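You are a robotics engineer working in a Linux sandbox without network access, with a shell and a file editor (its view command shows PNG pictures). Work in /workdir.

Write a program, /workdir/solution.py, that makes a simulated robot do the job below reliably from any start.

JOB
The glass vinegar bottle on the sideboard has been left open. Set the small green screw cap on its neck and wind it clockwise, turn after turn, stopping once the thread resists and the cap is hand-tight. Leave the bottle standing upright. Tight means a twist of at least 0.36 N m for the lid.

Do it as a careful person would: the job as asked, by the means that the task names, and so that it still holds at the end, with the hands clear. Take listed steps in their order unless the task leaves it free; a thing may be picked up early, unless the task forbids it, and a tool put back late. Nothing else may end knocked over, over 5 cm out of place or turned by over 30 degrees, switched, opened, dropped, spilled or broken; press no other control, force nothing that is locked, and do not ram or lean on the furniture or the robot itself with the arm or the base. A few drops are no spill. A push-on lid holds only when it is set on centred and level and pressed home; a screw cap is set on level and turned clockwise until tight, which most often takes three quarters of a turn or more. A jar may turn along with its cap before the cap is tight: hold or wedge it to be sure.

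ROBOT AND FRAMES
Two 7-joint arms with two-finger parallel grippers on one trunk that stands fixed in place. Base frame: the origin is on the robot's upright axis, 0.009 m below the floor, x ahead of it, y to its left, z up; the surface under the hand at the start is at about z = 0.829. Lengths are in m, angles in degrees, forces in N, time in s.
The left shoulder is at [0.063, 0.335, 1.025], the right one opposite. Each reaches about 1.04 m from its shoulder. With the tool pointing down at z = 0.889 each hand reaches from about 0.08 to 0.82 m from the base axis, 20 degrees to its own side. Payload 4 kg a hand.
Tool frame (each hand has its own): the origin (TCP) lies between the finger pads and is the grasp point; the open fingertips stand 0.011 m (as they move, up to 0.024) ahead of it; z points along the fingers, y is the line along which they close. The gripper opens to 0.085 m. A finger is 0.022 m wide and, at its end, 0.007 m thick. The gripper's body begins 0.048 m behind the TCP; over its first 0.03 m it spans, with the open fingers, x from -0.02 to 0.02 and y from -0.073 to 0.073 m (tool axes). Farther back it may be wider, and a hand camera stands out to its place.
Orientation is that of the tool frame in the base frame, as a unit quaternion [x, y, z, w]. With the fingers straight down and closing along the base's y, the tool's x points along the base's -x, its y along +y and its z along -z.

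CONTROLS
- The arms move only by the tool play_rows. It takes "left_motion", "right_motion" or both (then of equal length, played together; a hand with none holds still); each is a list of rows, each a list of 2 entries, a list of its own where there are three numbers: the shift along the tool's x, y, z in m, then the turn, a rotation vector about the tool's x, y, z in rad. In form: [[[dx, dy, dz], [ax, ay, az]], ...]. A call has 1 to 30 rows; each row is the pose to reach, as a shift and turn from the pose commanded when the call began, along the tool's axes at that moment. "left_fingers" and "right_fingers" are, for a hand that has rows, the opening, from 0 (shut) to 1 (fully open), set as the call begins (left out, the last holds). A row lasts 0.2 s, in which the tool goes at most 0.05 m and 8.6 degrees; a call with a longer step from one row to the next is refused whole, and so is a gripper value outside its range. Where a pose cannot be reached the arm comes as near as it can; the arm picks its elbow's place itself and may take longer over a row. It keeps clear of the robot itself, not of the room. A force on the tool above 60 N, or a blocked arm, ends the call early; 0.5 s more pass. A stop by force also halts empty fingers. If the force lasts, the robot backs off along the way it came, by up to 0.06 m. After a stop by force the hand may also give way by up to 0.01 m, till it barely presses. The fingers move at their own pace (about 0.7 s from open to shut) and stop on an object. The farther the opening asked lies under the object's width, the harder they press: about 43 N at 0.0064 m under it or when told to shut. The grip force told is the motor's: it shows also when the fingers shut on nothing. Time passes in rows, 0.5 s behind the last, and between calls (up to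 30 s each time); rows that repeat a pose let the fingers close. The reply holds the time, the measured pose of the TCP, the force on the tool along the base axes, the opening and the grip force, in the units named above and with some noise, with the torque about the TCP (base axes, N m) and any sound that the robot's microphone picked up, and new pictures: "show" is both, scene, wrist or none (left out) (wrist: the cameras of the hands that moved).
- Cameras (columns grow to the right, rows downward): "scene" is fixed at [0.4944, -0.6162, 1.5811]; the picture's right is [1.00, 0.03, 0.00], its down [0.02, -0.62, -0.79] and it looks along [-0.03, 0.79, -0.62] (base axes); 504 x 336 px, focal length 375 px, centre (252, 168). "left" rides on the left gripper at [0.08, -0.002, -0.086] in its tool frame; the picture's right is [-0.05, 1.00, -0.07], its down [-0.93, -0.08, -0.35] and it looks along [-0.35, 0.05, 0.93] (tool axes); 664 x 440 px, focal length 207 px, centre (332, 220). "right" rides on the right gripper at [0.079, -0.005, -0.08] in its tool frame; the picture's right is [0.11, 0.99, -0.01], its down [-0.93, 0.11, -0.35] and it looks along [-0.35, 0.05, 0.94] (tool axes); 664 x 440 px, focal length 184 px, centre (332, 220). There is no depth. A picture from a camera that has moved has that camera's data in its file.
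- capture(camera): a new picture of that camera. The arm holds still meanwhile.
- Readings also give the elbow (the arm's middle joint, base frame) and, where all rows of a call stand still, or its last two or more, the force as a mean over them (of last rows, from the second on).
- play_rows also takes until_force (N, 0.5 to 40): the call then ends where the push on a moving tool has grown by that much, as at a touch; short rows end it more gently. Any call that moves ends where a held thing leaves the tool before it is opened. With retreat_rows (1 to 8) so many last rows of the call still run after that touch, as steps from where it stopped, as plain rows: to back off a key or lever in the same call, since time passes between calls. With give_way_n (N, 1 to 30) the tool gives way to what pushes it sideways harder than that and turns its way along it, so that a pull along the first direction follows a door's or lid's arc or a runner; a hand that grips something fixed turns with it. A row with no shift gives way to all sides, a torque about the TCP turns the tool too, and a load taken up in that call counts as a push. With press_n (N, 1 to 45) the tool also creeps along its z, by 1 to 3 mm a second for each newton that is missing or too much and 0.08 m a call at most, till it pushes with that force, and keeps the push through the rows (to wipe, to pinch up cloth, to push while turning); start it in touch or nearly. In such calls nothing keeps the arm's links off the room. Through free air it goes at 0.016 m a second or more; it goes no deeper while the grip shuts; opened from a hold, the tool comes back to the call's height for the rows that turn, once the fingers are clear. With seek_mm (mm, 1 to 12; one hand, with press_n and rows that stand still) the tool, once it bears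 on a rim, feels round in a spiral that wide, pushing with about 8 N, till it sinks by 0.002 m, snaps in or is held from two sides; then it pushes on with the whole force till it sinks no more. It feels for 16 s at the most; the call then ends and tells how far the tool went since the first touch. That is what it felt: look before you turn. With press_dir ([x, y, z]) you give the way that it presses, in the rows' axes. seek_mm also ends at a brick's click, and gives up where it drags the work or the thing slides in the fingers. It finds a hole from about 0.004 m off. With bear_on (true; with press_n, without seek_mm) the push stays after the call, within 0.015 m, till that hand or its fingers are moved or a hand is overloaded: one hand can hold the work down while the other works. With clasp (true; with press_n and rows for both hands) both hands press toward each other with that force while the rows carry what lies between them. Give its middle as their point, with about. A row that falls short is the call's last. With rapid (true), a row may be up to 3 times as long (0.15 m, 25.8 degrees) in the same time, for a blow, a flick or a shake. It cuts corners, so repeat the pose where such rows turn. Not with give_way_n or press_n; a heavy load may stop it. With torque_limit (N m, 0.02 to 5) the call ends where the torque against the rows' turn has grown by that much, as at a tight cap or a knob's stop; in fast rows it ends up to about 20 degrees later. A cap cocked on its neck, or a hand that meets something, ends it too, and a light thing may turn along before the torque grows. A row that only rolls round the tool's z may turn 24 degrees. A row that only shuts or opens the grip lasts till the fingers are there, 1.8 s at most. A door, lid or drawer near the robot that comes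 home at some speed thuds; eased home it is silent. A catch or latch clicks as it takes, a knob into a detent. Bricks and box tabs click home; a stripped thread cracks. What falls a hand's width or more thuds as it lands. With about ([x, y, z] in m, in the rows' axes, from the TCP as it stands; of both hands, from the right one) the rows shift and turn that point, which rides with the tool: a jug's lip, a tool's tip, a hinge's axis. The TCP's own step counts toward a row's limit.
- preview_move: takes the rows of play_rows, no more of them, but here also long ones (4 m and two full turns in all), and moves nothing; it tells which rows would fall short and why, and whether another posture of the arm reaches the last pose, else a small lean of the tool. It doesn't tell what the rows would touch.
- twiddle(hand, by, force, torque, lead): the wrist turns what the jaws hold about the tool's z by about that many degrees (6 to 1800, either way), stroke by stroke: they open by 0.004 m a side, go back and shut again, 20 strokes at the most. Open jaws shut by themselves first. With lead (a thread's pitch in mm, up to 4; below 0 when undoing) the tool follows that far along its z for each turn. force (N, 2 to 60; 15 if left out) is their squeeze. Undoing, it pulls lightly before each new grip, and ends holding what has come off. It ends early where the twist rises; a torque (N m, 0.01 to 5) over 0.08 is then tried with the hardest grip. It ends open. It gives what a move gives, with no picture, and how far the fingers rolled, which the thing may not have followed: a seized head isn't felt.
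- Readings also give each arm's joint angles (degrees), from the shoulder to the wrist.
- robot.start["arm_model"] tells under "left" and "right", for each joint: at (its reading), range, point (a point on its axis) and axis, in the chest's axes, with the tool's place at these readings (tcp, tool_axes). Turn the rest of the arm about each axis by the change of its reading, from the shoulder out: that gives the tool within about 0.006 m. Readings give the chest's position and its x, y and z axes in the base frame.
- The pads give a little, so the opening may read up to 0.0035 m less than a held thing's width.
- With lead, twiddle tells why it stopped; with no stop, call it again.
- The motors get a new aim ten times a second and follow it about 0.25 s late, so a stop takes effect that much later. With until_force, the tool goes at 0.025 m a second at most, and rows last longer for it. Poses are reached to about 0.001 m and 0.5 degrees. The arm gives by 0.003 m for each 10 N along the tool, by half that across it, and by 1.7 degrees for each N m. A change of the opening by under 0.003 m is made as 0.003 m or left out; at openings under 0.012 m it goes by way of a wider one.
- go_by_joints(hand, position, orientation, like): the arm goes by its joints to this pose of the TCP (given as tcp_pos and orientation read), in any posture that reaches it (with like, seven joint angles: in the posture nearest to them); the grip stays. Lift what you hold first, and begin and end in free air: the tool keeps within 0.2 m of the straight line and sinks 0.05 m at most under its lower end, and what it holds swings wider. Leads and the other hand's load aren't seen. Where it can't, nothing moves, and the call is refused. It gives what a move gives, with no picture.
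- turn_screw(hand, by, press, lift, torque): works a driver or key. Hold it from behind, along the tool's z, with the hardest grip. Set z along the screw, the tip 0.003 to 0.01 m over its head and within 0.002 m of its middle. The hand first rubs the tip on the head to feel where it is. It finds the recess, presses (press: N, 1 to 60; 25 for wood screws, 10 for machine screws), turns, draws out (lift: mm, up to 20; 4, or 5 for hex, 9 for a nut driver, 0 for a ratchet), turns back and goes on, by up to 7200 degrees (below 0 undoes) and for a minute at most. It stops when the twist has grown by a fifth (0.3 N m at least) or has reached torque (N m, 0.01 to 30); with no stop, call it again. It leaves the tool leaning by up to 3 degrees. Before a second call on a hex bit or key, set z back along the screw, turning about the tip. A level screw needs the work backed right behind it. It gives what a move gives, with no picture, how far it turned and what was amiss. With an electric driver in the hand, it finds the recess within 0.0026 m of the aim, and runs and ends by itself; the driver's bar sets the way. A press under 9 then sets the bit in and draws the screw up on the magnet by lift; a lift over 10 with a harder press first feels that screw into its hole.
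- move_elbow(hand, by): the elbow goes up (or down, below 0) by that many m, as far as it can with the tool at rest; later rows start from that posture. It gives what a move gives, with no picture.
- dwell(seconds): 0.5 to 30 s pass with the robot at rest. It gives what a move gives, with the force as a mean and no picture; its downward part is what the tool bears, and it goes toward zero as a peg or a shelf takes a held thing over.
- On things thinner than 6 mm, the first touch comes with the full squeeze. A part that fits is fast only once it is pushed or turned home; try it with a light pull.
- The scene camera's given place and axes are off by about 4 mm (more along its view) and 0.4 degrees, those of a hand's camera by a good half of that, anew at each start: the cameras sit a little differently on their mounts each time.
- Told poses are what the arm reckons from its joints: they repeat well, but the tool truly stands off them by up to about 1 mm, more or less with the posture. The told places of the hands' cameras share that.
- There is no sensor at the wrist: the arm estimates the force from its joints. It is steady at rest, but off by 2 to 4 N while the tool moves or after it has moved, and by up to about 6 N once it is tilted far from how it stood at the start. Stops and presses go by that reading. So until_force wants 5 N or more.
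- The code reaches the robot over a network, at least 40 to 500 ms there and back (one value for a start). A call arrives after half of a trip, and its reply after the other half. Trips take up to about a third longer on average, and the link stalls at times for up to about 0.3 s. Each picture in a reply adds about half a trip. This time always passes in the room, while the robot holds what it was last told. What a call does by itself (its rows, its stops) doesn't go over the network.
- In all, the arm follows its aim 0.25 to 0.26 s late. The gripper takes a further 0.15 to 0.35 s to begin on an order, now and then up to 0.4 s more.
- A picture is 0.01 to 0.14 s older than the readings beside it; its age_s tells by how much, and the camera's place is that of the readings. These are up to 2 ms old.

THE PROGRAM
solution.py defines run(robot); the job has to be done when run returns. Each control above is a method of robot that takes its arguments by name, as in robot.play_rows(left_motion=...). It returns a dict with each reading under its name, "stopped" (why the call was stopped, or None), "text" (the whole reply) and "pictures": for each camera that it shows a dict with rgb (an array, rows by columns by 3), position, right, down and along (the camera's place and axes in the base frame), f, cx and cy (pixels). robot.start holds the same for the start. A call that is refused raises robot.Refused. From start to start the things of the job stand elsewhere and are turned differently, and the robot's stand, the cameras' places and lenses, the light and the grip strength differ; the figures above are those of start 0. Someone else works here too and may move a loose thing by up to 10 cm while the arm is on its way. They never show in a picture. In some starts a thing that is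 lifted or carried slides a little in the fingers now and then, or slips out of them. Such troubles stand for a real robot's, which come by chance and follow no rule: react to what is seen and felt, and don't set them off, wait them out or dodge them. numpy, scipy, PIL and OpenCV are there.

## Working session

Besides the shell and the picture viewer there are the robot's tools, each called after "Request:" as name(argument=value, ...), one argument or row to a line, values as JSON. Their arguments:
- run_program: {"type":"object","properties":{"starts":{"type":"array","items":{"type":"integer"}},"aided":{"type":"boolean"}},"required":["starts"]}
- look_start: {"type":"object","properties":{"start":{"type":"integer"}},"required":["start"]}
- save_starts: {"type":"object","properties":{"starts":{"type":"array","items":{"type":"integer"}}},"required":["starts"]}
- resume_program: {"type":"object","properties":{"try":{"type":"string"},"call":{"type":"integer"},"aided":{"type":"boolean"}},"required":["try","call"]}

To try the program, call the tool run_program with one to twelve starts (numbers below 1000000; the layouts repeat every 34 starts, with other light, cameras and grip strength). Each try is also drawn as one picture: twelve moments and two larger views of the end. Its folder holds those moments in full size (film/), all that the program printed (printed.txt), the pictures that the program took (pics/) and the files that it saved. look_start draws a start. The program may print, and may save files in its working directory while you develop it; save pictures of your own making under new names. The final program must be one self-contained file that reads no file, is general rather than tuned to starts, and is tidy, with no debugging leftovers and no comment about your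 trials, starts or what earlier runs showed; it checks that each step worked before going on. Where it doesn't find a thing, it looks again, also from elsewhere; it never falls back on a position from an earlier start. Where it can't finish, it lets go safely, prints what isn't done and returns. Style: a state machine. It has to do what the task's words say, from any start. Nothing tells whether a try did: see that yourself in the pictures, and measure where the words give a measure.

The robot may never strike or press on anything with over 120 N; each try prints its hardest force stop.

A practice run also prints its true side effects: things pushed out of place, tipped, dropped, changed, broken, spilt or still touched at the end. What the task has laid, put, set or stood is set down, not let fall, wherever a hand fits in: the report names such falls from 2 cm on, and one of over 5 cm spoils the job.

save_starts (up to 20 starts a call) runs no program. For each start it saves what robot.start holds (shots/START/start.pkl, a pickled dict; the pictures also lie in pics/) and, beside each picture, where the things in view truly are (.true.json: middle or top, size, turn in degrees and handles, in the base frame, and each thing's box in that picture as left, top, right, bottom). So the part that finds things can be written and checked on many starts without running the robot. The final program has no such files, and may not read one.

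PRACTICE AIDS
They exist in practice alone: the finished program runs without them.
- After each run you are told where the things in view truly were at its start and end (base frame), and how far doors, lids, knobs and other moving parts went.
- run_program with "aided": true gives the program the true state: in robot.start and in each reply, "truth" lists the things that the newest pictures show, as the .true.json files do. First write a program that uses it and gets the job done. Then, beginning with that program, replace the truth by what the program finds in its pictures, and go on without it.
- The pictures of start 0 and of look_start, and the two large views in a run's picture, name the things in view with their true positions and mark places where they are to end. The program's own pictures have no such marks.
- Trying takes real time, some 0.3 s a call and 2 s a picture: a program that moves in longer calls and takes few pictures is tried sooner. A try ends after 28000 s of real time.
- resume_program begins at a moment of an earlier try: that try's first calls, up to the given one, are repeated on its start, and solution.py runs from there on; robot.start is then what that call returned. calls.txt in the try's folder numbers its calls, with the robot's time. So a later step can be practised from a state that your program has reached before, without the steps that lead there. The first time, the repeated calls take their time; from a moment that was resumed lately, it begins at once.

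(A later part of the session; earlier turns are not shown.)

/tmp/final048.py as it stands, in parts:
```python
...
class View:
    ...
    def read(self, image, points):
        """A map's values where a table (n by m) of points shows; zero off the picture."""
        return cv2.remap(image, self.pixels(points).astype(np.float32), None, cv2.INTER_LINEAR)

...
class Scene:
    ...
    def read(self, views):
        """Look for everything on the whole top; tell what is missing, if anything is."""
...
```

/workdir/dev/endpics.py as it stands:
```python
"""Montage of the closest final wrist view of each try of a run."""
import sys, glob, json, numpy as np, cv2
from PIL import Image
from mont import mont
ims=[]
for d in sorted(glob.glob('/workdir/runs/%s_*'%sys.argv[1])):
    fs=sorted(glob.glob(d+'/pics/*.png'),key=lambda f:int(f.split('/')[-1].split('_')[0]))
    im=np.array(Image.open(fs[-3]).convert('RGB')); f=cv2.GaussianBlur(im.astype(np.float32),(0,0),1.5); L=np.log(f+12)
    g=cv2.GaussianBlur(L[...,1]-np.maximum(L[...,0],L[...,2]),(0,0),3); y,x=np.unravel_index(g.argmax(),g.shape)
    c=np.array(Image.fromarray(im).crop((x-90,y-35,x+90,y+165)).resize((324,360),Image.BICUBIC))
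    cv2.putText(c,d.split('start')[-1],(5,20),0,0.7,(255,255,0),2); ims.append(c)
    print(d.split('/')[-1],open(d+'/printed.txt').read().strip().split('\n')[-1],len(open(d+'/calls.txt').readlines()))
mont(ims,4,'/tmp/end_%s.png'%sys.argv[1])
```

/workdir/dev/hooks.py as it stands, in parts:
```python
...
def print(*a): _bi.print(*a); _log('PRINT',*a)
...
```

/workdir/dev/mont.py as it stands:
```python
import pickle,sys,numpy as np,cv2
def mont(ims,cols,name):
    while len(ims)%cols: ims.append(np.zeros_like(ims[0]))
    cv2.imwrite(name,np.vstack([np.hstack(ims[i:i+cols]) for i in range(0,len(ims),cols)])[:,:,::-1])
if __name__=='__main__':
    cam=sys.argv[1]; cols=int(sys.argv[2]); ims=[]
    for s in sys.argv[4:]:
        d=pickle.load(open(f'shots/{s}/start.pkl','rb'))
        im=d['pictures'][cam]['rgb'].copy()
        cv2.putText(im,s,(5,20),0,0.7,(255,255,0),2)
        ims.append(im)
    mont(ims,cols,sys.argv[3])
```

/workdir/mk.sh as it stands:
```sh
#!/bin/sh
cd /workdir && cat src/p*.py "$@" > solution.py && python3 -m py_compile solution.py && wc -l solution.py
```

Request:
run_program(
  starts=[6803,6806,6809,6813,6816,6819,6822,6825,6828,6831,6833],
)

```text
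start 6803: the program ran to its end; ended at 318 s after 200 calls; force stops 0; side effects: none; picture: runs/050_start6803/film.png
truly, at the start (base frame, m): condiment bottle middle [0.911, 0.169, 0.93], turned -71.0 degrees; box lid middle [0.556, -0.242, 0.921], turned -138.0 degrees; shoe box middle [0.556, -0.242, 0.874], turned -138.0 degrees
truly, at the end (base frame, m): condiment bottle middle [0.91, 0.168, 0.93], turned -74.0 degrees; box lid middle [0.556, -0.242, 0.921], turned -138.0 degrees; shoe box middle [0.556, -0.242, 0.874], turned -138.0 degrees
truly, parts that move: top sideboard drawer slides from 0 (shut) to 308 (open) mm: 0 at the start, 0 to 0 on the way, 0 at the end
PICK_CAP: the left arm stopped in row 4 (left hand): the held thing left the tool; the commanded pose is now the measured one
The cap is wound on by 284 degrees, to a twist of 0.66 N m.

start 6806: the program ran to its end; ended at 301 s after 176 calls; force stops 0; side effects: none; picture: runs/050_start6806/film.png
truly, at the start (base frame, m): condiment bottle middle [0.57, 0.177, 0.929], turned 109.0 degrees; lid middle [0.501, 0.324, 1.023], turned 134.0 degrees; water bottle middle [0.501, 0.324, 0.919], turned 134.0 degrees; small spray bottle trigger middle [0.421, 0.473, 0.993], turned to -0.0 degrees (shut 0.0, open 20.0); cereal bowl middle [0.369, 0.245, 0.847], turned 139.0 degrees; small spray bottle middle [0.402, 0.448, 0.925], turned -128.0 degrees; lid middle [0.503, -0.166, 0.822], turned 96.0 degrees
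truly, at the end (base frame, m): condiment bottle middle [0.571, 0.177, 0.929], turned 109.0 degrees; lid middle [0.501, 0.324, 1.023], turned 134.0 degrees; lid middle [0.571, 0.177, 1.04], turned -113.0 degrees; small spray bottle trigger middle [0.421, 0.473, 0.993], turned to -0.0 degrees (shut 0.0, open 20.0); water bottle middle [0.501, 0.324, 0.919], turned 134.0 degrees; small spray bottle middle [0.402, 0.448, 0.925], turned -128.0 degrees; box lid middle [0.558, -0.506, 0.92], turned -70.0 degrees; cereal bowl middle [0.369, 0.245, 0.847], turned 139.0 degrees; shoe box middle [0.558, -0.506, 0.873], turned -70.0 degrees
truly, parts that move: small spray bottle trigger turns from 0 (shut) to 20 (open) degrees: -0 at the start, -0 to -0 on the way, -0 at the end
The cap is wound on by 280 degrees, to a twist of 0.65 N m.

start 6809: the program ran to its end; ended at 264 s after 171 calls; force stops 0; side effects: none; picture: runs/050_start6809/film.png
truly, at the start (base frame, m): condiment bottle middle [0.896, 0.045, 0.936], turned 133.0 degrees; box lid middle [0.569, -0.291, 0.926], turned -106.0 degrees; shoe box middle [0.569, -0.291, 0.88], turned -106.0 degrees
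truly, at the end (base frame, m): condiment bottle middle [0.896, 0.045, 0.936], turned 133.0 degrees; box lid middle [0.569, -0.291, 0.926], turned -106.0 degrees; shoe box middle [0.569, -0.291, 0.88], turned -106.0 degrees
truly, parts that move: top sideboard drawer slides from 0 (shut) to 308 (open) mm: 0 at the start, 0 to 0 on the way, 0 at the end
The cap is wound on by 273 degrees, to a twist of 0.62 N m.

start 6813: the program ran to its end; ended at 272 s after 175 calls; force stops 0; side effects: none; picture: runs/050_start6813/film.png
truly, at the start (base frame, m): condiment bottle middle [0.904, 0.198, 0.935], turned 126.0 degrees; box lid middle [0.533, -0.225, 0.926], turned -145.0 degrees; shoe box middle [0.533, -0.225, 0.879], turned -145.0 degrees
truly, at the end (base frame, m): condiment bottle middle [0.903, 0.198, 0.935], turned 127.0 degrees; box lid middle [0.533, -0.225, 0.926], turned -145.0 degrees; shoe box middle [0.533, -0.225, 0.879], turned -145.0 degrees
truly, parts that move: top sideboard drawer slides from 0 (shut) to 308 (open) mm: 0 at the start, 0 to 0 on the way, 0 at the end
The cap is wound on by 279 degrees, to a twist of 0.78 N m.

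start 6816: the program ran to its end; ended at 425 s after 259 calls; force stops 0; side effects: none; picture: runs/050_start6816/film.png
truly, at the start (base frame, m): condiment bottle middle [0.634, 0.838, 0.946], turned 117.0 degrees; box lid middle [0.5, 0.218, 0.937], turned -128.0 degrees; shoe box middle [0.5, 0.218, 0.89], turned -128.0 degrees; cereal bowl middle [0.358, 0.872, 0.864], turned 137.0 degrees
truly, at the end (base frame, m): condiment bottle middle [0.639, 0.844, 0.946], turned 111.0 degrees; box lid middle [0.5, 0.218, 0.937], turned -128.0 degrees; rolled socks middle [0.546, -0.38, 0.9], turned 122.0 degrees; rolled socks middle [0.541, -0.27, 0.9], turned 92.0 degrees; shoe box middle [0.5, 0.218, 0.89], turned -128.0 degrees
truly, parts that move: top sideboard drawer slides from 0 (shut) to 308 (open) mm: 0 at the start, 0 to 0 on the way, 0 at the end; small spray bottle trigger turns from 0 (shut) to 20 (open) degrees: -0 at the start, -0 to -0 on the way, -0 at the end
The cap is wound on by 291 degrees, to a twist of 0.64 N m.

start 6819: the program ran to its end; ended at 325 s after 202 calls; force stops 0; side effects: none; picture: runs/050_start6819/film.png
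truly, at the start (base frame, m): condiment bottle middle [0.593, 0.153, 0.937], turned -88.0 degrees; lid middle [0.506, 0.279, 1.03], turned 71.0 degrees; small spray bottle trigger middle [0.449, 0.437, 1.001], turned to -0.0 degrees (shut 0.0, open 20.0); water bottle middle [0.506, 0.279, 0.927], turned 71.0 degrees; cereal bowl middle [0.34, 0.276, 0.854], turned 34.0 degrees; small spray bottle middle [0.42, 0.427, 0.933], turned -161.0 degrees; lid middle [0.426, -0.195, 0.829], turned 87.0 degrees; box lid middle [0.406, -0.486, 0.928], turned -125.0 degrees
truly, at the end (base frame, m): condiment bottle middle [0.593, 0.153, 0.937], turned -95.0 degrees; lid middle [0.506, 0.279, 1.03], turned 71.0 degrees; small spray bottle trigger middle [0.449, 0.437, 1.001], turned to -0.0 degrees (shut 0.0, open 20.0); lid middle [0.593, 0.153, 1.048], turned -130.0 degrees; box lid middle [0.406, -0.486, 0.928], turned -125.0 degrees; water bottle middle [0.506, 0.279, 0.927], turned 71.0 degrees; small spray bottle middle [0.42, 0.427, 0.933], turned -161.0 degrees; cereal bowl middle [0.34, 0.276, 0.854], turned 34.0 degrees; shoe box middle [0.406, -0.486, 0.881], turned -125.0 degrees
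truly, parts that move: small spray bottle trigger turns from 0 (shut) to 20 (open) degrees: -0 at the start, -0 to -0 on the way, -0 at the end; top sideboard drawer slides from 0 (shut) to 308 (open) mm: 0 at the start, 0 to 0 on the way, 0 at the end
The cap is wound on by 308 degrees, to a twist of 0.70 N m.

start 6822: the program ran to its end; ended at 345 s after 212 calls; force stops 0; side effects: none; picture: runs/050_start6822/film.png
truly, at the start (base frame, m): condiment bottle middle [0.774, 0.169, 0.932], turned -11.0 degrees; lid middle [0.658, 0.303, 1.026], turned 127.0 degrees; lid middle [0.595, -0.165, 0.825], turned 89.0 degrees; cereal bowl middle [0.523, 0.265, 0.85], turned 112.0 degrees; small spray bottle trigger middle [0.569, 0.477, 0.996], turned to -0.0 degrees (shut 0.0, open 20.0)
truly, at the end (base frame, m): condiment bottle middle [0.773, 0.17, 0.932], turned -11.0 degrees; lid middle [0.658, 0.303, 1.026], turned 127.0 degrees; small spray bottle trigger middle [0.569, 0.477, 0.996], turned to -0.0 degrees (shut 0.0, open 20.0); small spray bottle middle [0.58, 0.449, 0.928], turned -69.0 degrees; box lid middle [0.647, -0.485, 0.923], turned -90.0 degrees; water bottle middle [0.658, 0.303, 0.922], turned 127.0 degrees; cereal bowl middle [0.523, 0.265, 0.85], turned 112.0 degrees; lid middle [0.773, 0.17, 1.043], turned -122.0 degrees
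truly, parts that move: small spray bottle trigger turns from 0 (shut) to 20 (open) degrees: -0 at the start, -0 to -0 on the way, -0 at the end
The cap is wound on by 314 degrees, to a twist of 0.50 N m.

start 6825: the program ran to its end; ended at 318 s after 205 calls; force stops 0; side effects: none; picture: runs/050_start6825/film.png
truly, at the start (base frame, m): condiment bottle middle [0.648, 0.204, 0.94], turned 109.0 degrees; lid middle [0.566, 0.245, 1.034], turned 52.0 degrees; small spray bottle trigger middle [0.509, 0.388, 1.004], turned to -0.0 degrees (shut 0.0, open 20.0); small spray bottle middle [0.48, 0.378, 0.936], turned -161.0 degrees; water bottle middle [0.566, 0.245, 0.93], turned 52.0 degrees; cereal bowl middle [0.376, 0.136, 0.858], turned 141.0 degrees; lid middle [0.49, -0.242, 0.833], turned 87.0 degrees
truly, at the end (base frame, m): condiment bottle middle [0.647, 0.204, 0.94], turned 107.0 degrees; small spray bottle trigger middle [0.509, 0.388, 1.004], turned to -0.0 degrees (shut 0.0, open 20.0); lid middle [0.566, 0.245, 1.034], turned 52.0 degrees; lid middle [0.647, 0.204, 1.051], turned -68.0 degrees; small spray bottle middle [0.48, 0.378, 0.936], turned -161.0 degrees; water bottle middle [0.566, 0.245, 0.93], turned 52.0 degrees; box lid middle [0.466, -0.589, 0.931], turned -108.0 degrees
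truly, parts that move: small spray bottle trigger turns from 0 (shut) to 20 (open) degrees: -0 at the start, -0 to -0 on the way, -0 at the end; top sideboard drawer slides from 0 (shut) to 308 (open) mm: 0 at the start, 0 to 0 on the way, 0 at the end
HOLD_BOTTLE: the left arm stopped (left hand): the held thing left the tool; the commanded pose is now the measured one
The cap is wound on by 285 degrees, to a twist of 0.63 N m.

start 6828: the program ran to its end; ended at 273 s after 175 calls; force stops 0; side effects: none; picture: runs/050_start6828/film.png
truly, at the start (base frame, m): condiment bottle middle [0.798, -0.024, 0.945], turned 117.0 degrees; box lid middle [0.544, -0.226, 0.935], turned -121.0 degrees; shoe box middle [0.544, -0.226, 0.888], turned -121.0 degrees
truly, at the end (base frame, m): condiment bottle middle [0.798, -0.024, 0.945], turned 116.0 degrees; box lid middle [0.544, -0.226, 0.935], turned -121.0 degrees; shoe box middle [0.544, -0.226, 0.888], turned -121.0 degrees
truly, parts that move: top sideboard drawer slides from 0 (shut) to 308 (open) mm: 0 at the start, 0 to 0 on the way, 0 at the end
The cap is wound on by 276 degrees, to a twist of 0.74 N m.

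start 6831: the program ran to its end; ended at 262 s after 171 calls; force stops 0; side effects: none; picture: runs/050_start6831/film.png
truly, at the start (base frame, m): condiment bottle middle [0.886, 0.013, 0.942], turned 85.0 degrees; box lid middle [0.501, -0.245, 0.933], turned -149.0 degrees; shoe box middle [0.501, -0.245, 0.886], turned -149.0 degrees
truly, at the end (base frame, m): condiment bottle middle [0.885, 0.012, 0.942], turned 84.0 degrees; box lid middle [0.501, -0.245, 0.933], turned -149.0 degrees; shoe box middle [0.501, -0.245, 0.886], turned -149.0 degrees
The cap is wound on by 275 degrees, to a twist of 0.63 N m.

start 6833: the program ran to its end; ended at 285 s after 161 calls; force stops 0; side effects: none; picture: runs/050_start6833/film.png
truly, at the start (base frame, m): condiment bottle middle [0.915, 0.076, 0.946], turned -59.0 degrees; box lid middle [0.557, -0.21, 0.936], turned -90.0 degrees; shoe box middle [0.557, -0.21, 0.89], turned -90.0 degrees
truly, at the end (base frame, m): condiment bottle middle [0.916, 0.075, 0.946], turned -61.0 degrees; box lid middle [0.557, -0.21, 0.936], turned -90.0 degrees; shoe box middle [0.557, -0.21, 0.89], turned -90.0 degrees
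truly, parts that move: top sideboard drawer slides from 0 (shut) to 308 (open) mm: 0 at the start, 0 to 0 on the way, 0 at the end; middle sideboard drawer slides from 0 (shut) to 308 (open) mm: 0 at the start, 0 to 0 on the way, 0 at the end
The cap is wound on by 269 degrees, to a twist of 0.64 N m.
```

```bash
cd /workdir; python3 dev/endpics.py 049 >/dev/null; python3 dev/endpics.py 050 >/dev/null; awk '{print $4}' runs/049_start6811/calls.txt | sed -n 1,300p | uniq -c | awk '$2=="play_rows" && $1>2{printf "%s ", $1}'
```

```text
5 3 5 3 5 3 3 3 6 3 6 3 5 3 12 8 3 6 5 
```

View /tmp/end_049.png

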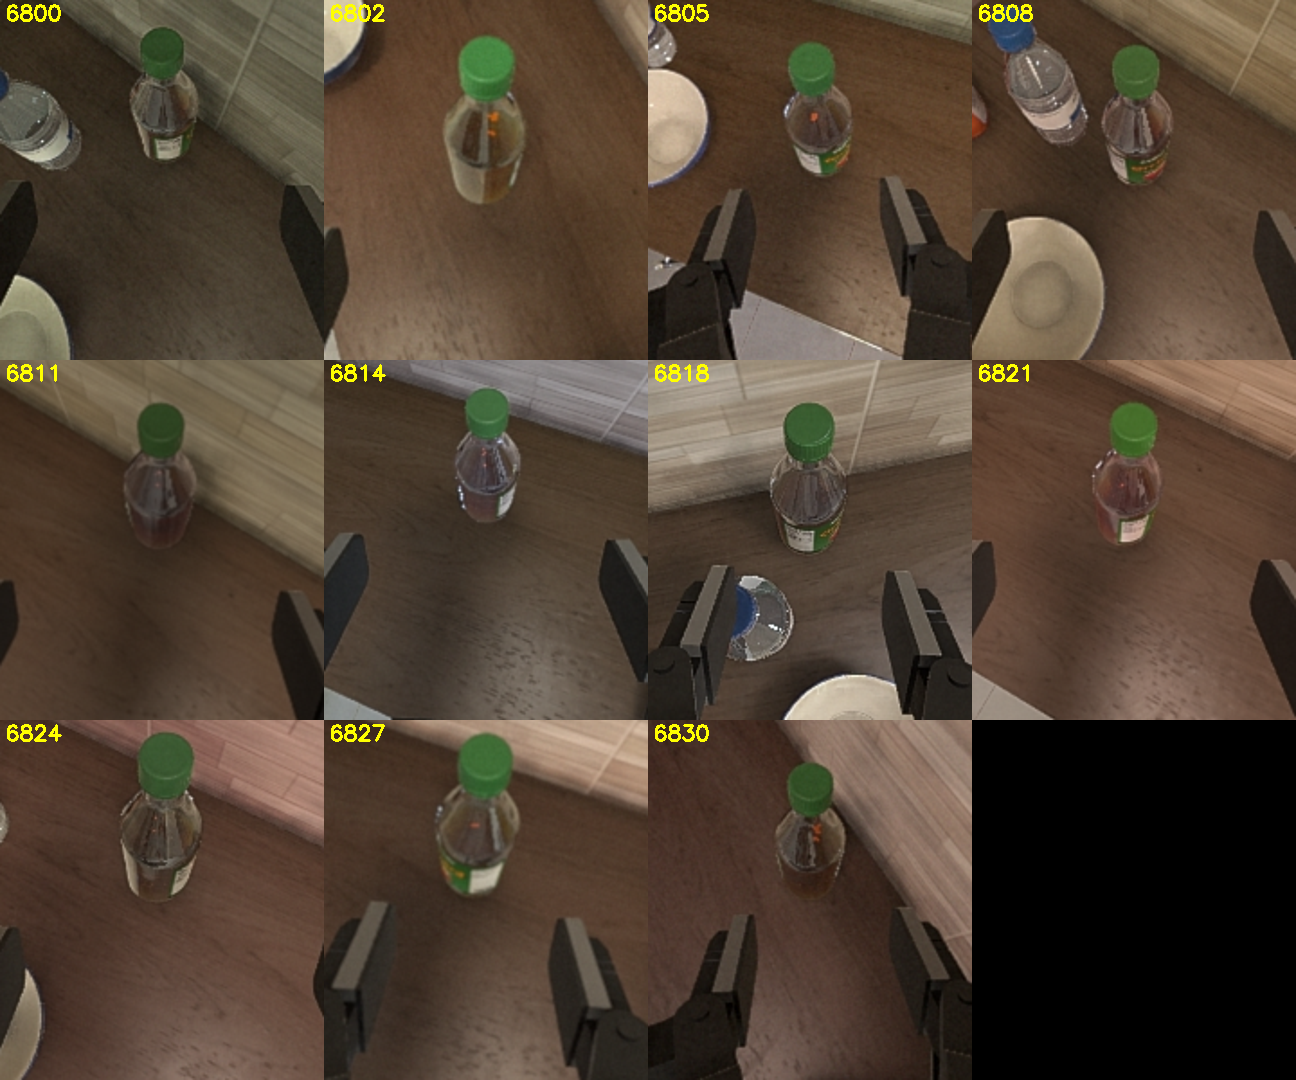

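View /tmp/end_050.png

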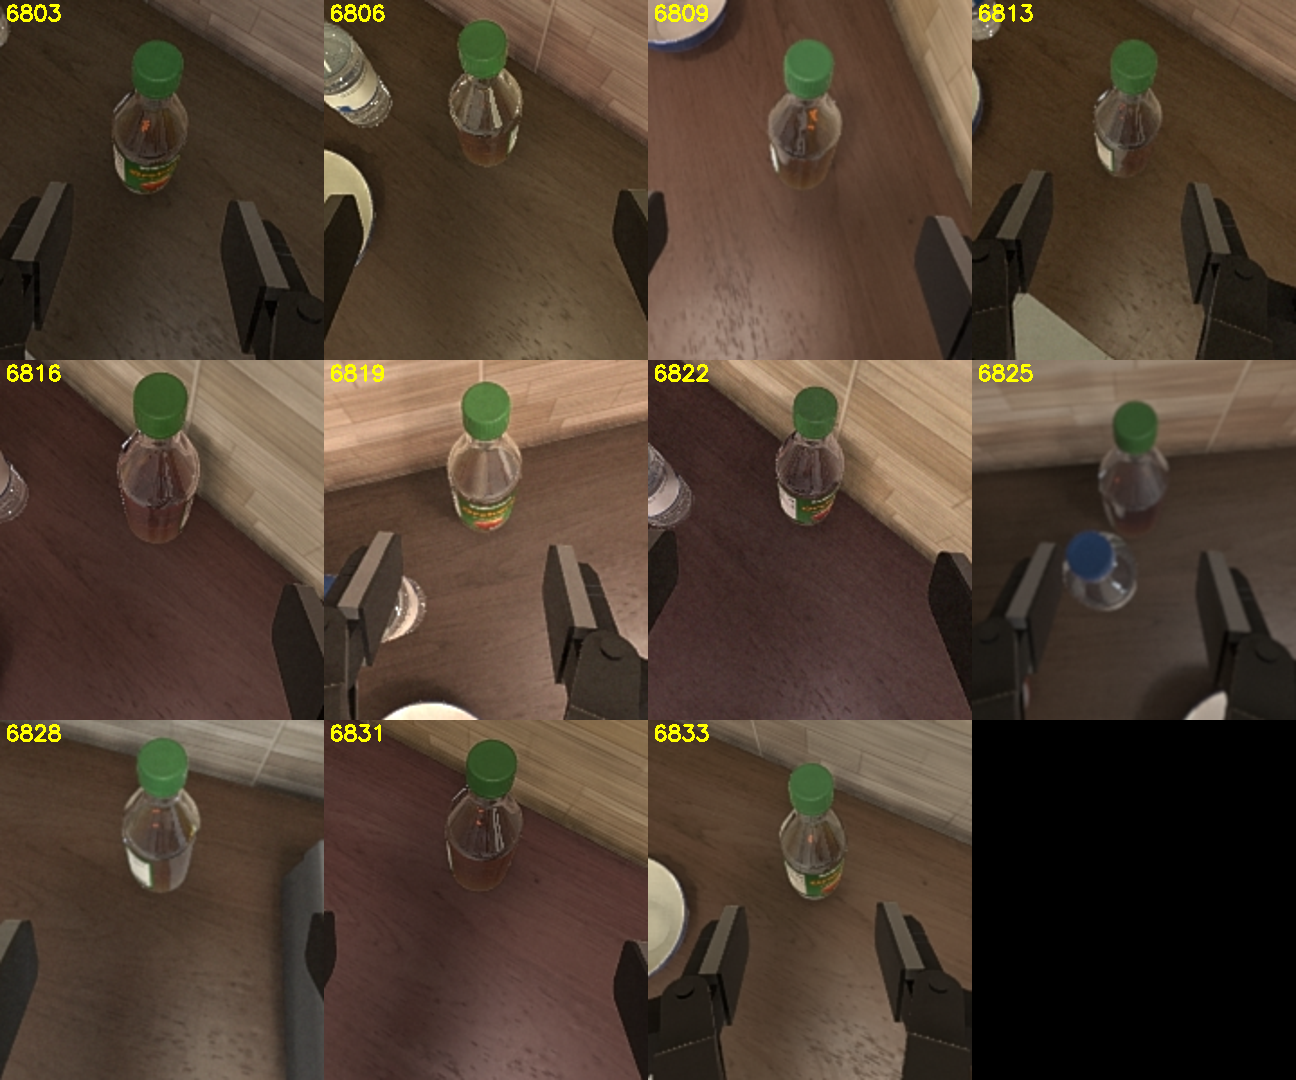

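```bash
cd /workdir; ./mk.sh dev/hooks.py
```

```text
1744 solution.py
```

Request:
run_program(
  starts=[6811,6826],
  aided=true,
)

```text
start 6811: the program ran to its end; ended at 511 s after 328 calls; force stops 0; side effects: none; picture: runs/051_start6811/film.png
truly, at the start (base frame, m): condiment bottle middle [0.744, 0.616, 0.932], turned 112.0 degrees; box lid middle [0.526, 0.111, 0.923], turned -97.0 degrees; shoe box middle [0.526, 0.111, 0.876], turned -97.0 degrees; lid middle [0.573, 0.467, 0.825], turned 85.0 degrees
truly, at the end (base frame, m): condiment bottle middle [0.764, 0.622, 0.932], turned 124.0 degrees; rolled socks middle [0.531, -0.313, 0.898], turned -12.0 degrees; rolled socks middle [0.523, -0.422, 0.886], turned 115.0 degrees; box lid middle [0.526, 0.111, 0.923], turned -97.0 degrees
truly, parts that move: top sideboard drawer slides from 0 (shut) to 308 (open) mm: 0 at the start, 0 to 0 on the way, 0 at the end; small spray bottle trigger turns from 0 (shut) to 20 (open) degrees: -0 at the start, -0 to -0 on the way, -0 at the end
RETURN_BOTTLE: the bottle has slid in the fingers
RETURN_BOTTLE: the bottle has slid in the fingers
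The cap is wound on by 337 degrees, to a twist of 0.66 N m.

start 6826: the program ran to its end; ended at 359 s after 234 calls; force stops 0; side effects: none; picture: runs/051_start6826/film.png
truly, at the start (base frame, m): condiment bottle middle [0.963, 0.295, 0.933], turned 75.0 degrees; box lid middle [0.575, -0.124, 0.924], turned -115.0 degrees; shoe box middle [0.575, -0.124, 0.877], turned -115.0 degrees
truly, at the end (base frame, m): condiment bottle middle [0.971, 0.294, 0.933], turned 79.0 degrees; box lid middle [0.575, -0.124, 0.924], turned -115.0 degrees; rolled socks middle [0.257, -0.517, 0.886], turned 50.0 degrees
truly, parts that move: small spray bottle trigger turns from 0 (shut) to 20 (open) degrees: -0 at the start, -0 to -0 on the way, -0 at the end; top sideboard drawer slides from 0 (shut) to 308 (open) mm: 0 at the start, 0 to 0 on the way, 0 at the end
PICK_CAP: the left arm stopped in row 4 (left hand): the held thing left the tool; the commanded pose is now the measured one
The cap is wound on by 270 degrees, to a twist of 0.63 N m.
```

```bash
cd /workdir/runs; grep -B7 -A2 "has slid" 051_start6811/log.txt 051_start6826/log.txt -h | grep -v "cpu\|STATE" | cut -c1-160 | head -90
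```

```text
  #238 t348 L 4  [0.4523, 0.5768, 0.959] hd -9.8 p 20.0 w 84.8 F [1.0, -0.9, 0.8] elb 5 sp 27 [-70, 35, 0, 131, 86, -68, -14]
  #239 snap16_left_return_bottle.pkl [0.528, 0.563, 1.043] tilt 0 yaw 167.0
  > locate capped_bottle_score n2 [0.5237, 0.5634, 0.8165] score 0.55 err [-4.3, 0.4, 0.5]
  #240 t351 L 9  [0.5233, 0.564, 0.9319] hd -9.8 p 20.0 w 84.8 F [1.1, -1.4, 1.3] elb 19 sp 44 [-61, 40, -4, 128, 72, -64, -11]
  #241 t353 L 1 {'left_fingers': 0.0} [0.5236, 0.5638, 0.9323] hd -10.0 p 20.1 w 64.4 F [0.5, -2.0, 4.7] elb 19 sp 46 [-61, 40, -4, 128, 73, -64, -11]
  #242 t354 L 3  [0.5242, 0.5647, 0.9452] hd -9.9 p 20.2 w 64.7 F [1.6, -0.9, 1.4] elb 19 sp 46 [-61, 38, -4, 128, 74, -63, -14]
PRINT RETURN_BOTTLE: the bottle has slid in the fingers
  #244 t358 L 6  [0.5237, 0.5648, 0.9436] hd -9.9 p 19.4 w 63.7 F [0.1, -0.8, 23.0] elb 20 sp 45 [-62, 39, -4, 128, 73, -64, -12]
--
  #268 t405 L 4  [0.4527, 0.5771, 0.9583] hd -9.9 p 20.1 w 85.1 F [1.6, -0.1, 1.3] elb 7 sp 28 [-71, 35, 0, 131, 86, -68, -15]
  #269 snap25_left_return_bottle.pkl [0.528, 0.564, 1.043] tilt 0 yaw 173.0
  > locate capped_bottle_score n2 [0.5239, 0.5649, 0.8165] score 0.59 err [-4.1, 0.9, 0.5]
  #270 t408 L 9  [0.5242, 0.5651, 0.9315] hd -9.9 p 20.1 w 85.1 F [0.4, -0.7, 3.0] elb 22 sp 46 [-62, 41, -4, 128, 73, -63, -11]
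  #271 t409 L 1 {'left_fingers': 0.0} [0.524, 0.5648, 0.9317] hd -10.0 p 19.7 w 63.7 F [1.5, -1.9, 2.7] elb 21 sp 46 [-62, 41, -4, 128, 73, -64, -11]
  #272 t411 L 3  [0.5244, 0.5649, 0.9442] hd -9.9 p 19.6 w 64.0 F [0.6, 0.2, 2.0] elb 22 sp 46 [-62, 39, -5, 128, 74, -63, -13]
PRINT RETURN_BOTTLE: the bottle has slid in the fingers
  #274 t414 L 6  [0.5244, 0.5652, 0.9434] hd -10.2 p 18.9 w 63.7 F [-2.4, -0.5, 23.2] elb 23 sp 47 [-62, 40, -5, 128, 74, -64, -12]
```

```bash
cd /workdir/runs; awk '/STATE return_bottle/{n++} n==3' 051_start6811/log.txt | grep -v "cpu\|STATE" | cut -c1-130 | sed -n 8,70p;  grep -m8 "locate open_bottle" 051_start6811/log.txt
```

```text
  > locate capped_bottle_score n2 [0.524, 0.5653, 0.8165] score 0.57 err [-4.0, 0.3, 0.5]
  #300 t470 L 9  [0.5233, 0.565, 0.9308] hd -10.0 p 19.9 w 85.1 F [0.0, -1.6, 1.6] elb 20 sp 46 [-61, 41, -4, 128, 73, -64, -11]
  #301 t472 L 1 {'left_fingers': 0.0} [0.5245, 0.5651, 0.9313] hd -10.0 p 20.1 w 63.7 F [0.5, -0.8, 0.9] elb 20 sp 47 [-61, 41, -4
   TRUTH moved bottle [0.528, 0.565, 0.933] -> [0.527, 0.566, 0.943] tilt 0
  #302 t473 L 3  [0.5236, 0.5662, 0.9413] hd -10.0 p 20.1 w 63.7 F [0.9, -1.5, -5.4] elb 19 sp 48 [-61, 39, -4, 128, 74, -63, -14]
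   TRUTH moved bottle [0.527, 0.566, 0.943] -> [0.541, 0.567, 0.942] tilt 0
  #303 t474 L 3  [0.5371, 0.5676, 0.9406] hd -8.4 p 20.2 w 63.7 F [1.6, -0.2, -6.7] elb 21 sp 49 [-59, 39, -4, 127, 70, -62, -13]
   TRUTH moved bottle [0.541, 0.567, 0.942] -> [0.554, 0.571, 0.942] tilt 0
  #304 t476 L 3  [0.5504, 0.5711, 0.9408] hd -6.6 p 20.4 w 63.7 F [1.1, -2.1, -3.6] elb 24 sp 51 [-58, 39, -5, 127, 66, -60, -13]
   TRUTH moved bottle [0.554, 0.571, 0.942] -> [0.567, 0.574, 0.942] tilt 0
  #305 t477 L 3  [0.5627, 0.5745, 0.9407] hd -5.1 p 20.5 w 63.7 F [-0.3, -0.2, -4.7] elb 25 sp 56 [-56, 39, -6, 126, 63, -59, -12]
   TRUTH moved bottle [0.567, 0.574, 0.942] -> [0.58, 0.578, 0.943] tilt 0
  #306 t478 L 3  [0.5762, 0.5777, 0.9412] hd -2.9 p 20.2 w 63.7 F [0.2, -0.7, -4.1] elb 26 sp 57 [-54, 39, -6, 126, 58, -58, -12]
   TRUTH moved bottle [0.58, 0.578, 0.943] -> [0.593, 0.58, 0.942] tilt 0
  #307 t479 L 3  [0.5888, 0.5803, 0.9408] hd -1.5 p 20.4 w 63.7 F [-0.8, -1.0, -5.7] elb 27 sp 62 [-52, 40, -6, 125, 55, -57, -12]
   TRUTH moved bottle [0.593, 0.58, 0.942] -> [0.605, 0.583, 0.943] tilt 0
  #308 t481 L 3  [0.6014, 0.5831, 0.9417] hd 0.4 p 20.4 w 63.7 F [-0.1, 1.3, -5.3] elb 28 sp 66 [-50, 40, -6, 124, 50, -55, -10]
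   TRUTH moved bottle [0.605, 0.583, 0.943] -> [0.618, 0.586, 0.942] tilt 1
  #309 t482 L 3  [0.6146, 0.5861, 0.9406] hd 2.3 p 20.4 w 63.7 F [0.7, -0.6, -4.5] elb 28 sp 71 [-48, 40, -6, 123, 45, -54, -9]
   TRUTH moved bottle [0.618, 0.586, 0.942] -> [0.631, 0.589, 0.943] tilt 0
  #310 t484 L 3  [0.6279, 0.5889, 0.9412] hd 3.9 p 20.3 w 63.7 F [1.3, -1.2, -6.0] elb 29 sp 78 [-46, 40, -7, 122, 42, -53, -9]
   TRUTH moved bottle [0.631, 0.589, 0.943] -> [0.643, 0.592, 0.94] tilt 8
  #311 t485 L 3  [0.6408, 0.5917, 0.9409] hd 5.7 p 20.3 w 63.7 F [1.1, -1.5, -5.3] elb 28 sp 84 [-43, 41, -6, 121, 38, -52, -8]
   TRUTH moved bottle [0.643, 0.592, 0.94] -> [0.656, 0.595, 0.94] tilt 8
  #312 t487 L 3  [0.6539, 0.5951, 0.9409] hd 7.4 p 20.3 w 63.7 F [0.2, -1.3, -4.6] elb 28 sp 92 [-41, 41, -6, 119, 34, -50, -8]
   TRUTH moved bottle [0.656, 0.595, 0.94] -> [0.669, 0.598, 0.94] tilt 8
  #313 t488 L 3  [0.6672, 0.5979, 0.9413] hd 9.2 p 20.6 w 63.7 F [-0.9, -1.6, -6.9] elb 26 sp 101 [-39, 41, -6, 118, 30, -49, -8]
   TRUTH moved bottle [0.669, 0.598, 0.94] -> [0.682, 0.602, 0.94] tilt 9
  #314 t489 L 3  [0.6801, 0.6014, 0.9408] hd 10.8 p 20.2 w 63.7 F [0.3, -1.5, -5.0] elb 25 sp 109 [-37, 42, -5, 116, 26, -48, -7]
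   TRUTH moved bottle [0.682, 0.602, 0.94] -> [0.695, 0.604, 0.94] tilt 9
  #315 t490 L 3  [0.6928, 0.6039, 0.9408] hd 12.5 p 20.1 w 63.7 F [0.6, -0.1, -5.3] elb 21 sp 118 [-34, 42, -5, 114, 22, -47, -6]
   TRUTH moved bottle [0.695, 0.604, 0.94] -> [0.708, 0.607, 0.94] tilt 8
  #316 t492 L 3  [0.706, 0.6066, 0.941] hd 14.6 p 20.5 w 63.7 F [0.5, -1.4, -4.8] elb 20 sp 125 [-32, 43, -4, 112, 18, -45, -5]
   TRUTH moved bottle [0.708, 0.607, 0.94] -> [0.721, 0.611, 0.939] tilt 8
  #317 t493 L 3  [0.719, 0.6102, 0.9402] hd 16.1 p 20.4 w 63.7 F [0.9, 0.1, -5.3] elb 18 sp 128 [-30, 44, -3, 110, 15, -44, -4]
   TRUTH moved bottle [0.721, 0.611, 0.939] -> [0.733, 0.614, 0.939] tilt 9
  #318 t494 L 3  [0.7316, 0.6132, 0.9399] hd 17.9 p 20.2 w 63.7 F [-2.0, -3.4, -4.7] elb 14 sp 131 [-28, 44, -2, 108, 11, -42, -4]
   TRUTH moved bottle [0.733, 0.614, 0.939] -> [0.747, 0.616, 0.939] tilt 9
  #319 t495 L 3  [0.7452, 0.6152, 0.9402] hd 19.7 p 20.2 w 63.7 F [1.9, -2.3, -4.1] elb 9 sp 135 [-25, 45, -1, 106, 7, -41, -2]
  #320 t497 L 6  [0.7455, 0.6148, 0.9357] hd 19.6 p 19.8 w 63.7 F [0.8, -2.7, 4.5] elb 9 sp 132 [-25, 46, -1, 106, 6, -42, -2]
   TRUTH moved bottle [0.747, 0.616, 0.935] -> [0.764, 0.621, 0.933] tilt 1
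  #321 t499 L 1 {'left_fingers': 1.0} [0.7456, 0.6147, 0.9358] hd 19.6 p 19.8 w 85.1 F [0.4, -3.1, 3.0] elb 8 sp 132 [-25, 46, -1,
  #322 t502 L 8  [0.6743, 0.5891, 0.9584] hd 19.7 p 20.2 w 85.1 F [-1.7, 0.6, 3.8] elb 9 sp 89 [-26, 38, -1, 120, 7, -48, -2]
  #323 t504 L 0  [0.6741, 0.5899, 1.0421] hd 19.7 p 20.3 w 85.1 F [-1.0, -1.7, 2.1] elb 7 sp 107 [-26, 27, 0, 116, 10, -33, -6]
  #324 t508 L 0  [0.6367, 0.564, 1.1368] hd 24.9 p 44.9 w 85.1 F [0.2, -0.5, -0.4] elb 7 sp 154 [-21, 14, -1, 91, 7, 31, -9]
  #325 snap35_left_check.pkl [0.764, 0.622, 1.043] tilt 0 yaw -159.0
  #326 t510 L 0  [0.4498, 0.3402, 1.2504] hd 7.9 p 45.0 w 85.1 F [0.8, -0.4, -0.3] elb 2 sp 24 [5, -19, 0, 100, 12, 55, -17]
  #327 snap36_left_rest.pkl [0.764, 0.622, 1.043] tilt 0 yaw -159.0
  #328 snap37_right_rest.pkl [0.764, 0.622, 1.043] tilt 0 yaw -159.0
  > locate capped_bottle_score n3 [0.7652, 0.6221, 0.8165] score 0.57 err [1.2, 0.1, 0.5]
PRINT The cap is wound on by 337 degrees, to a twist of 0.66 N m.
END {'bottle': ([0.764, 0.622, 0.932], 0, 124.0), 'cap': ([0.764, 0.622, 1.043], 0, -159.0)}
  > locate open_bottle_score n7 [0.7454, 0.6181, 0.8142] score 0.36 err [1.4, 2.1, -1.8]
  > locate open_bottle_score n9 [0.7445, 0.6162, 0.8157] score 0.40 err [0.5, 0.2, -0.3]
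  > locate open_bottle_score n1 [0.7448, 0.616, 0.8157] score 0.44 err [0.8, 0.0, -0.3]
  > locate open_bottle_score n2 [0.7452, 0.6162, 0.8157] score 0.56 err [1.2, 0.2, -0.3]
  > locate open_bottle_score n1 [0.5269, 0.5621, 0.8165] score 0.52 err [-1.1, -0.9, 0.5]
  > locate open_bottle_score n2 [0.5265, 0.5619, 0.8165] score 0.65 err [-1.5, -1.1, 0.5]
  > locate open_bottle_score n5 [0.5287, 0.5653, 0.8165] score 0.34 err [0.7, 1.3, 0.5]
  > locate open_bottle_score n7 [0.57, 1.037, 0.8165] score 0.31 err [42.0, 473.0, 0.5]
```

```bash
cd /workdir/runs; python3 - <<'E'
import re,glob,os
n=0;steps=0
for f in sorted(glob.glob('0[2-5]*/log.txt')):
    if int(f[:3])<24: continue
    T=open(f).read()
    for seg in re.split(r'STATE ',T):
        if seg.startswith(('move_bottle','return_bottle')):
            m=re.findall(r'TRUTH moved bottle \[.*?\] -> \[\S+ \S+ (\S+)\] tilt (\d+)',seg)
            if not m: continue
            n+=1; steps+=len(m)
            t=[int(b) for a,b in m]; z=[round(1000*(float(a)-float(m[0][0]))) for a,b in m]
            if max(t)>=3: print(f[:-8],seg[:6],' '.join('%d/%d'%x for x in zip(t,z)))
print(n,steps)
E
```

```text
024_start128 move_b 12/0 2/-1 0/-2
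033_start152 return 0/0 0/-1 0/-10 0/-10 1/-10 1/-10 1/-10 3/-10
051_start6811 return 0/0 0/-1 0/-1 0/-1 0/0 0/-1 0/0 1/-1 0/0 8/-3 8/-3 8/-3 9/-3 9/-3 8/-3 8/-4 9/-4 9/-4 1/-10
44 387
```

```bash
cd /workdir; ./mk.sh; cmp solution.py /tmp/final048.py && cmp solution.py runs/050_start6833/solution.py && echo identical; grep -n -i "truth\|open(\|pickle\|import \|trial\|start [0-9]\|debug\|TODO" solution.py; python3 - <<'E'
import ast,re,collections
s=open('/workdir/solution.py').read(); t=ast.parse(s)
names=[n.name for n in ast.walk(t) if isinstance(n,(ast.FunctionDef,ast.ClassDef))]+[x.id for n in t.body if isinstance(n,ast.Assign) for x in ast.walk(n.targets[0]) if isinstance(x,ast.Name)]
c=collections.Counter(re.findall(r'\w+',s)); print('used once:',[n for n in names if c[n]<2 and c[n.upper()]<2])
E
sed -n 176,315p src/p2_vision.py
```

```text
1664 solution.py
identical
7:from collections import namedtuple
8:from copy import copy
9:from enum import Enum, auto
10:from itertools import product
12:import cv2
13:import numpy as np
14:from scipy.optimize import least_squares
15:from scipy.sparse.csgraph import dijkstra
16:from scipy.spatial.transform import Rotation
used once: []
    return (fall * rays).sum(1) / fall.sum(1), np.clip((within - beyond) / 0.3, 0, 1) * (within > 0.08)


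def fit_cap(views, centre, shifts, axis=UP):
    """Fit the cap's outline to the views, shifting it along the given vectors; tell its middle and the misfit."""
    scales = [view.depth(centre) / view.focal for view in views]

    def misfits(moves, borders):
        gaps = []
        for view, scale, (border, clear) in zip(views, scales, borders):
            gap = np.sum((cap_outline(view, centre + moves @ shifts, axis) - border) * COMPASS, -1) * scale
            gaps.append(clear * (gap - 0.7 * np.average(gap, weights=clear + 1e-6)))
        return np.concatenate([*gaps, 0.05 * moves])

    moves = np.zeros(len(shifts))
    for reach in (0.009, 0.005, 0.002):
        borders = [green_border(view, cap_outline(view, centre + moves @ shifts, axis), max(reach / scale, 3))
                   for view, scale in zip(views, scales)]
        fit = least_squares(misfits, moves, args=(borders,), loss="soft_l1", f_scale=3e-4, x_scale=1e-3, gtol=None)
        moves = fit.x
    clear = sum(clear.sum() for _, clear in borders)
    return centre + moves @ shifts, np.abs(fit.fun).sum() / clear if clear > len(COMPASS) / 4 else np.inf


def lie_misfits(view, centre, floor):
    """How ill the green patch in a close view fits each of the ways (CAP_AXES) in which the cap may lie."""
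    half, step = 112, 0.00025
    spots = lattice(centre, (half * step, half * step, 0), step).reshape(2 * half + 1, -1, 3)
    green = view.read(view.green, spots)
    patches = cv2.connectedComponents((green > np.percentile(green, (30, 93)).mean()).astype(np.uint8))[1]
    largest = patches == np.bincount(patches[patches > 0], minlength=1).argmax()
    extent, misfits = (view.pixels(spots[largest]) @ COMPASS.T).max(0), []
    for axis in CAP_AXES:
        middle = view.at_height(view.pixels(centre), cap_middle(floor * UP, axis)[2])
        gap = np.sum(cap_outline(view, middle, axis) * COMPASS, -1) - extent
        gap -= COMPASS @ np.linalg.pinv(COMPASS) @ gap + 0.7 * gap.mean()
        misfits.append(min(np.abs(gap).mean() * view.depth(centre) / view.focal, CAP_MISFIT))
    rings = np.array([0.0145, 0.0095])[:, None, None] * level(np.arange(0, 360, 15))
    rim, within = view.read(view.bright, fit_cap([view], centre, SIDEWAYS)[0] + CAP_HEIGHT / 2 * UP + rings)
    hollow = np.median(rim - within) > 0.2
    misfits[0 if hollow else 1] += CAP_MISFIT
    return np.array(misfits)


def find_slab(views, middle, size, reach, turn_step, dark):
    """The level rectangle of a given size, at the height of middle, that the views outline best."""
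    step = 0.005
    count = 2 * round(reach / step) + 1
    plane = lattice(middle, (reach, reach, 0), step).reshape(count, count, 3).swapaxes(0, 1)
    field, weight = 0.0, 1.0
    for view in views:
        shown = cv2.erode(view.shows(plane), np.ones((5, 5)))[..., None]
        shades = view.read(view.shades, plane)
        slope = np.stack(np.gradient(blurred(shades.mean(-1), 1.5))[::-1], -1)
        slope /= length(slope)[..., None] + 0.03
        field, weight = field + np.dstack([edge_field(shades, 0.03), slope]) * shown, weight + shown
    field = blurred((field / weight).astype(np.float32), 0.8)
    long, short = (int(round(side / step / 2)) for side in size)
    best = (-np.inf, None)
    for heading in np.arange(0, 180, turn_step):
        warp = cv2.getRotationMatrix2D((count // 2, count // 2), float(heading), 1.0)
        turned = cv2.warpAffine(field, warp, (count, count))
        along, across = level(heading)[:2], level(heading + 90)[:2]
        edge, total = turned[..., :2] @ doubled(along), 0.0
        for sign in (1, -1):
            sides = cv2.blur(edge + sign * dark * turned[..., 2:] @ across, (2 * long, 1))
            ends = cv2.blur(-edge + sign * dark * turned[..., 2:] @ along, (1, 2 * short))
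            total = total + 0.3 * np.roll(sides, -sign * short, 0) + 0.2 * np.roll(ends, -sign * long, 1)
        total = total[short:-short, long:-long]
        row, column = np.unravel_index(total.argmax(), total.shape)
        if total[row, column] > best[0]:
            offset = (column + long - count // 2) * level(heading) + (row + short - count // 2) * level(heading + 90)
            best = (float(total[row, column]), Slab(middle + step * offset, float(heading), size))
    return best[1], best[0]


def collar_score(views, feet):
    """High where the views show the green collar on the neck of a bottle standing at these feet."""
    def cue(view):
        spokes = level(heading_of(view.origin - feet)[:, None] + np.linspace(-110, 110, 15))
        points = feet[:, None] + COLLAR_HEIGHT * UP + COLLAR_RADIUS * spokes
        beside = points + 0.006 * spokes - 0.006 * UP
        return points, (view.read(view.green_line, points) - 0.5 * view.read(view.green_line, beside)
                        - view.read(view.blue, points))
    return evidence(views, cue)


def flank_score(views, feet):
    """High where the views show the two flanks of a bottle standing at these feet."""
    heights = np.tile(np.linspace(0.02, 0.23, 12), 2)
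    widths = np.interp(heights, *BOTTLE_PROFILE) * np.repeat([1, -1], 12)
    slopes = (np.interp(heights + 0.001, *BOTTLE_PROFILE) * np.repeat([1, -1], 12) - widths) / 0.001

    def cue(view):
        side = level(heading_of(view.origin - feet) + 90)[:, None]
        points = feet[:, None] + heights[:, None] * UP + widths[:, None] * side
        return points, view.edge_along(points, UP + slopes[:, None] * side)
    return evidence(views, cue)


def open_bottle_score(views, feet):
    return np.sqrt(np.maximum(collar_score(views, feet), 0) * np.maximum(flank_score(views, feet), 0))


def capped_bottle_score(views, feet):
    return np.sqrt(np.maximum(cap_score(views, feet + CAPPED_HEIGHT * UP), 0) * np.maximum(flank_score(views, feet), 0))


def colour_score(views, feet, colour, heights):
    """High where an upright thing standing at these feet shows a colour at these heights."""
    points = feet[:, None] + np.concatenate([height * UP + 0.009 * level(np.arange(0, 360, 60)) for height in heights])
    return evidence(views, lambda view: (points, view.read(getattr(view, colour), points)), doubt=1.5)


def water_bottle_score(views, feet):
    return colour_score(views, feet, "blue", [0.21])


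def spray_bottle_score(views, feet):
    return colour_score(views, feet, "orange", [0.02, 0.06, 0.1, 0.13, 0.16])


def bowl_score(views, feet):
    """High where the views show a round rim that is bright within."""
    spokes = level(np.arange(0, 360, 20))
    rim = feet[:, None] + BOWL_HEIGHT * UP + BOWL_RADIUS * spokes

    def cue(view):
        step = view.read(view.bright, rim - 0.008 * spokes) - view.read(view.bright, rim + 0.008 * spokes)
        return rim + 0.008 * spokes, np.clip(step / 0.5, -1, 1)
    return evidence(views, cue, doubt=1.5)


def locate(score, views, spots):
    """The foot of a thing among spots on the top, and its score."""
    return peak(lambda feet: score(views, feet), spots, (0.02, 0.02, 0), 0.001)
```

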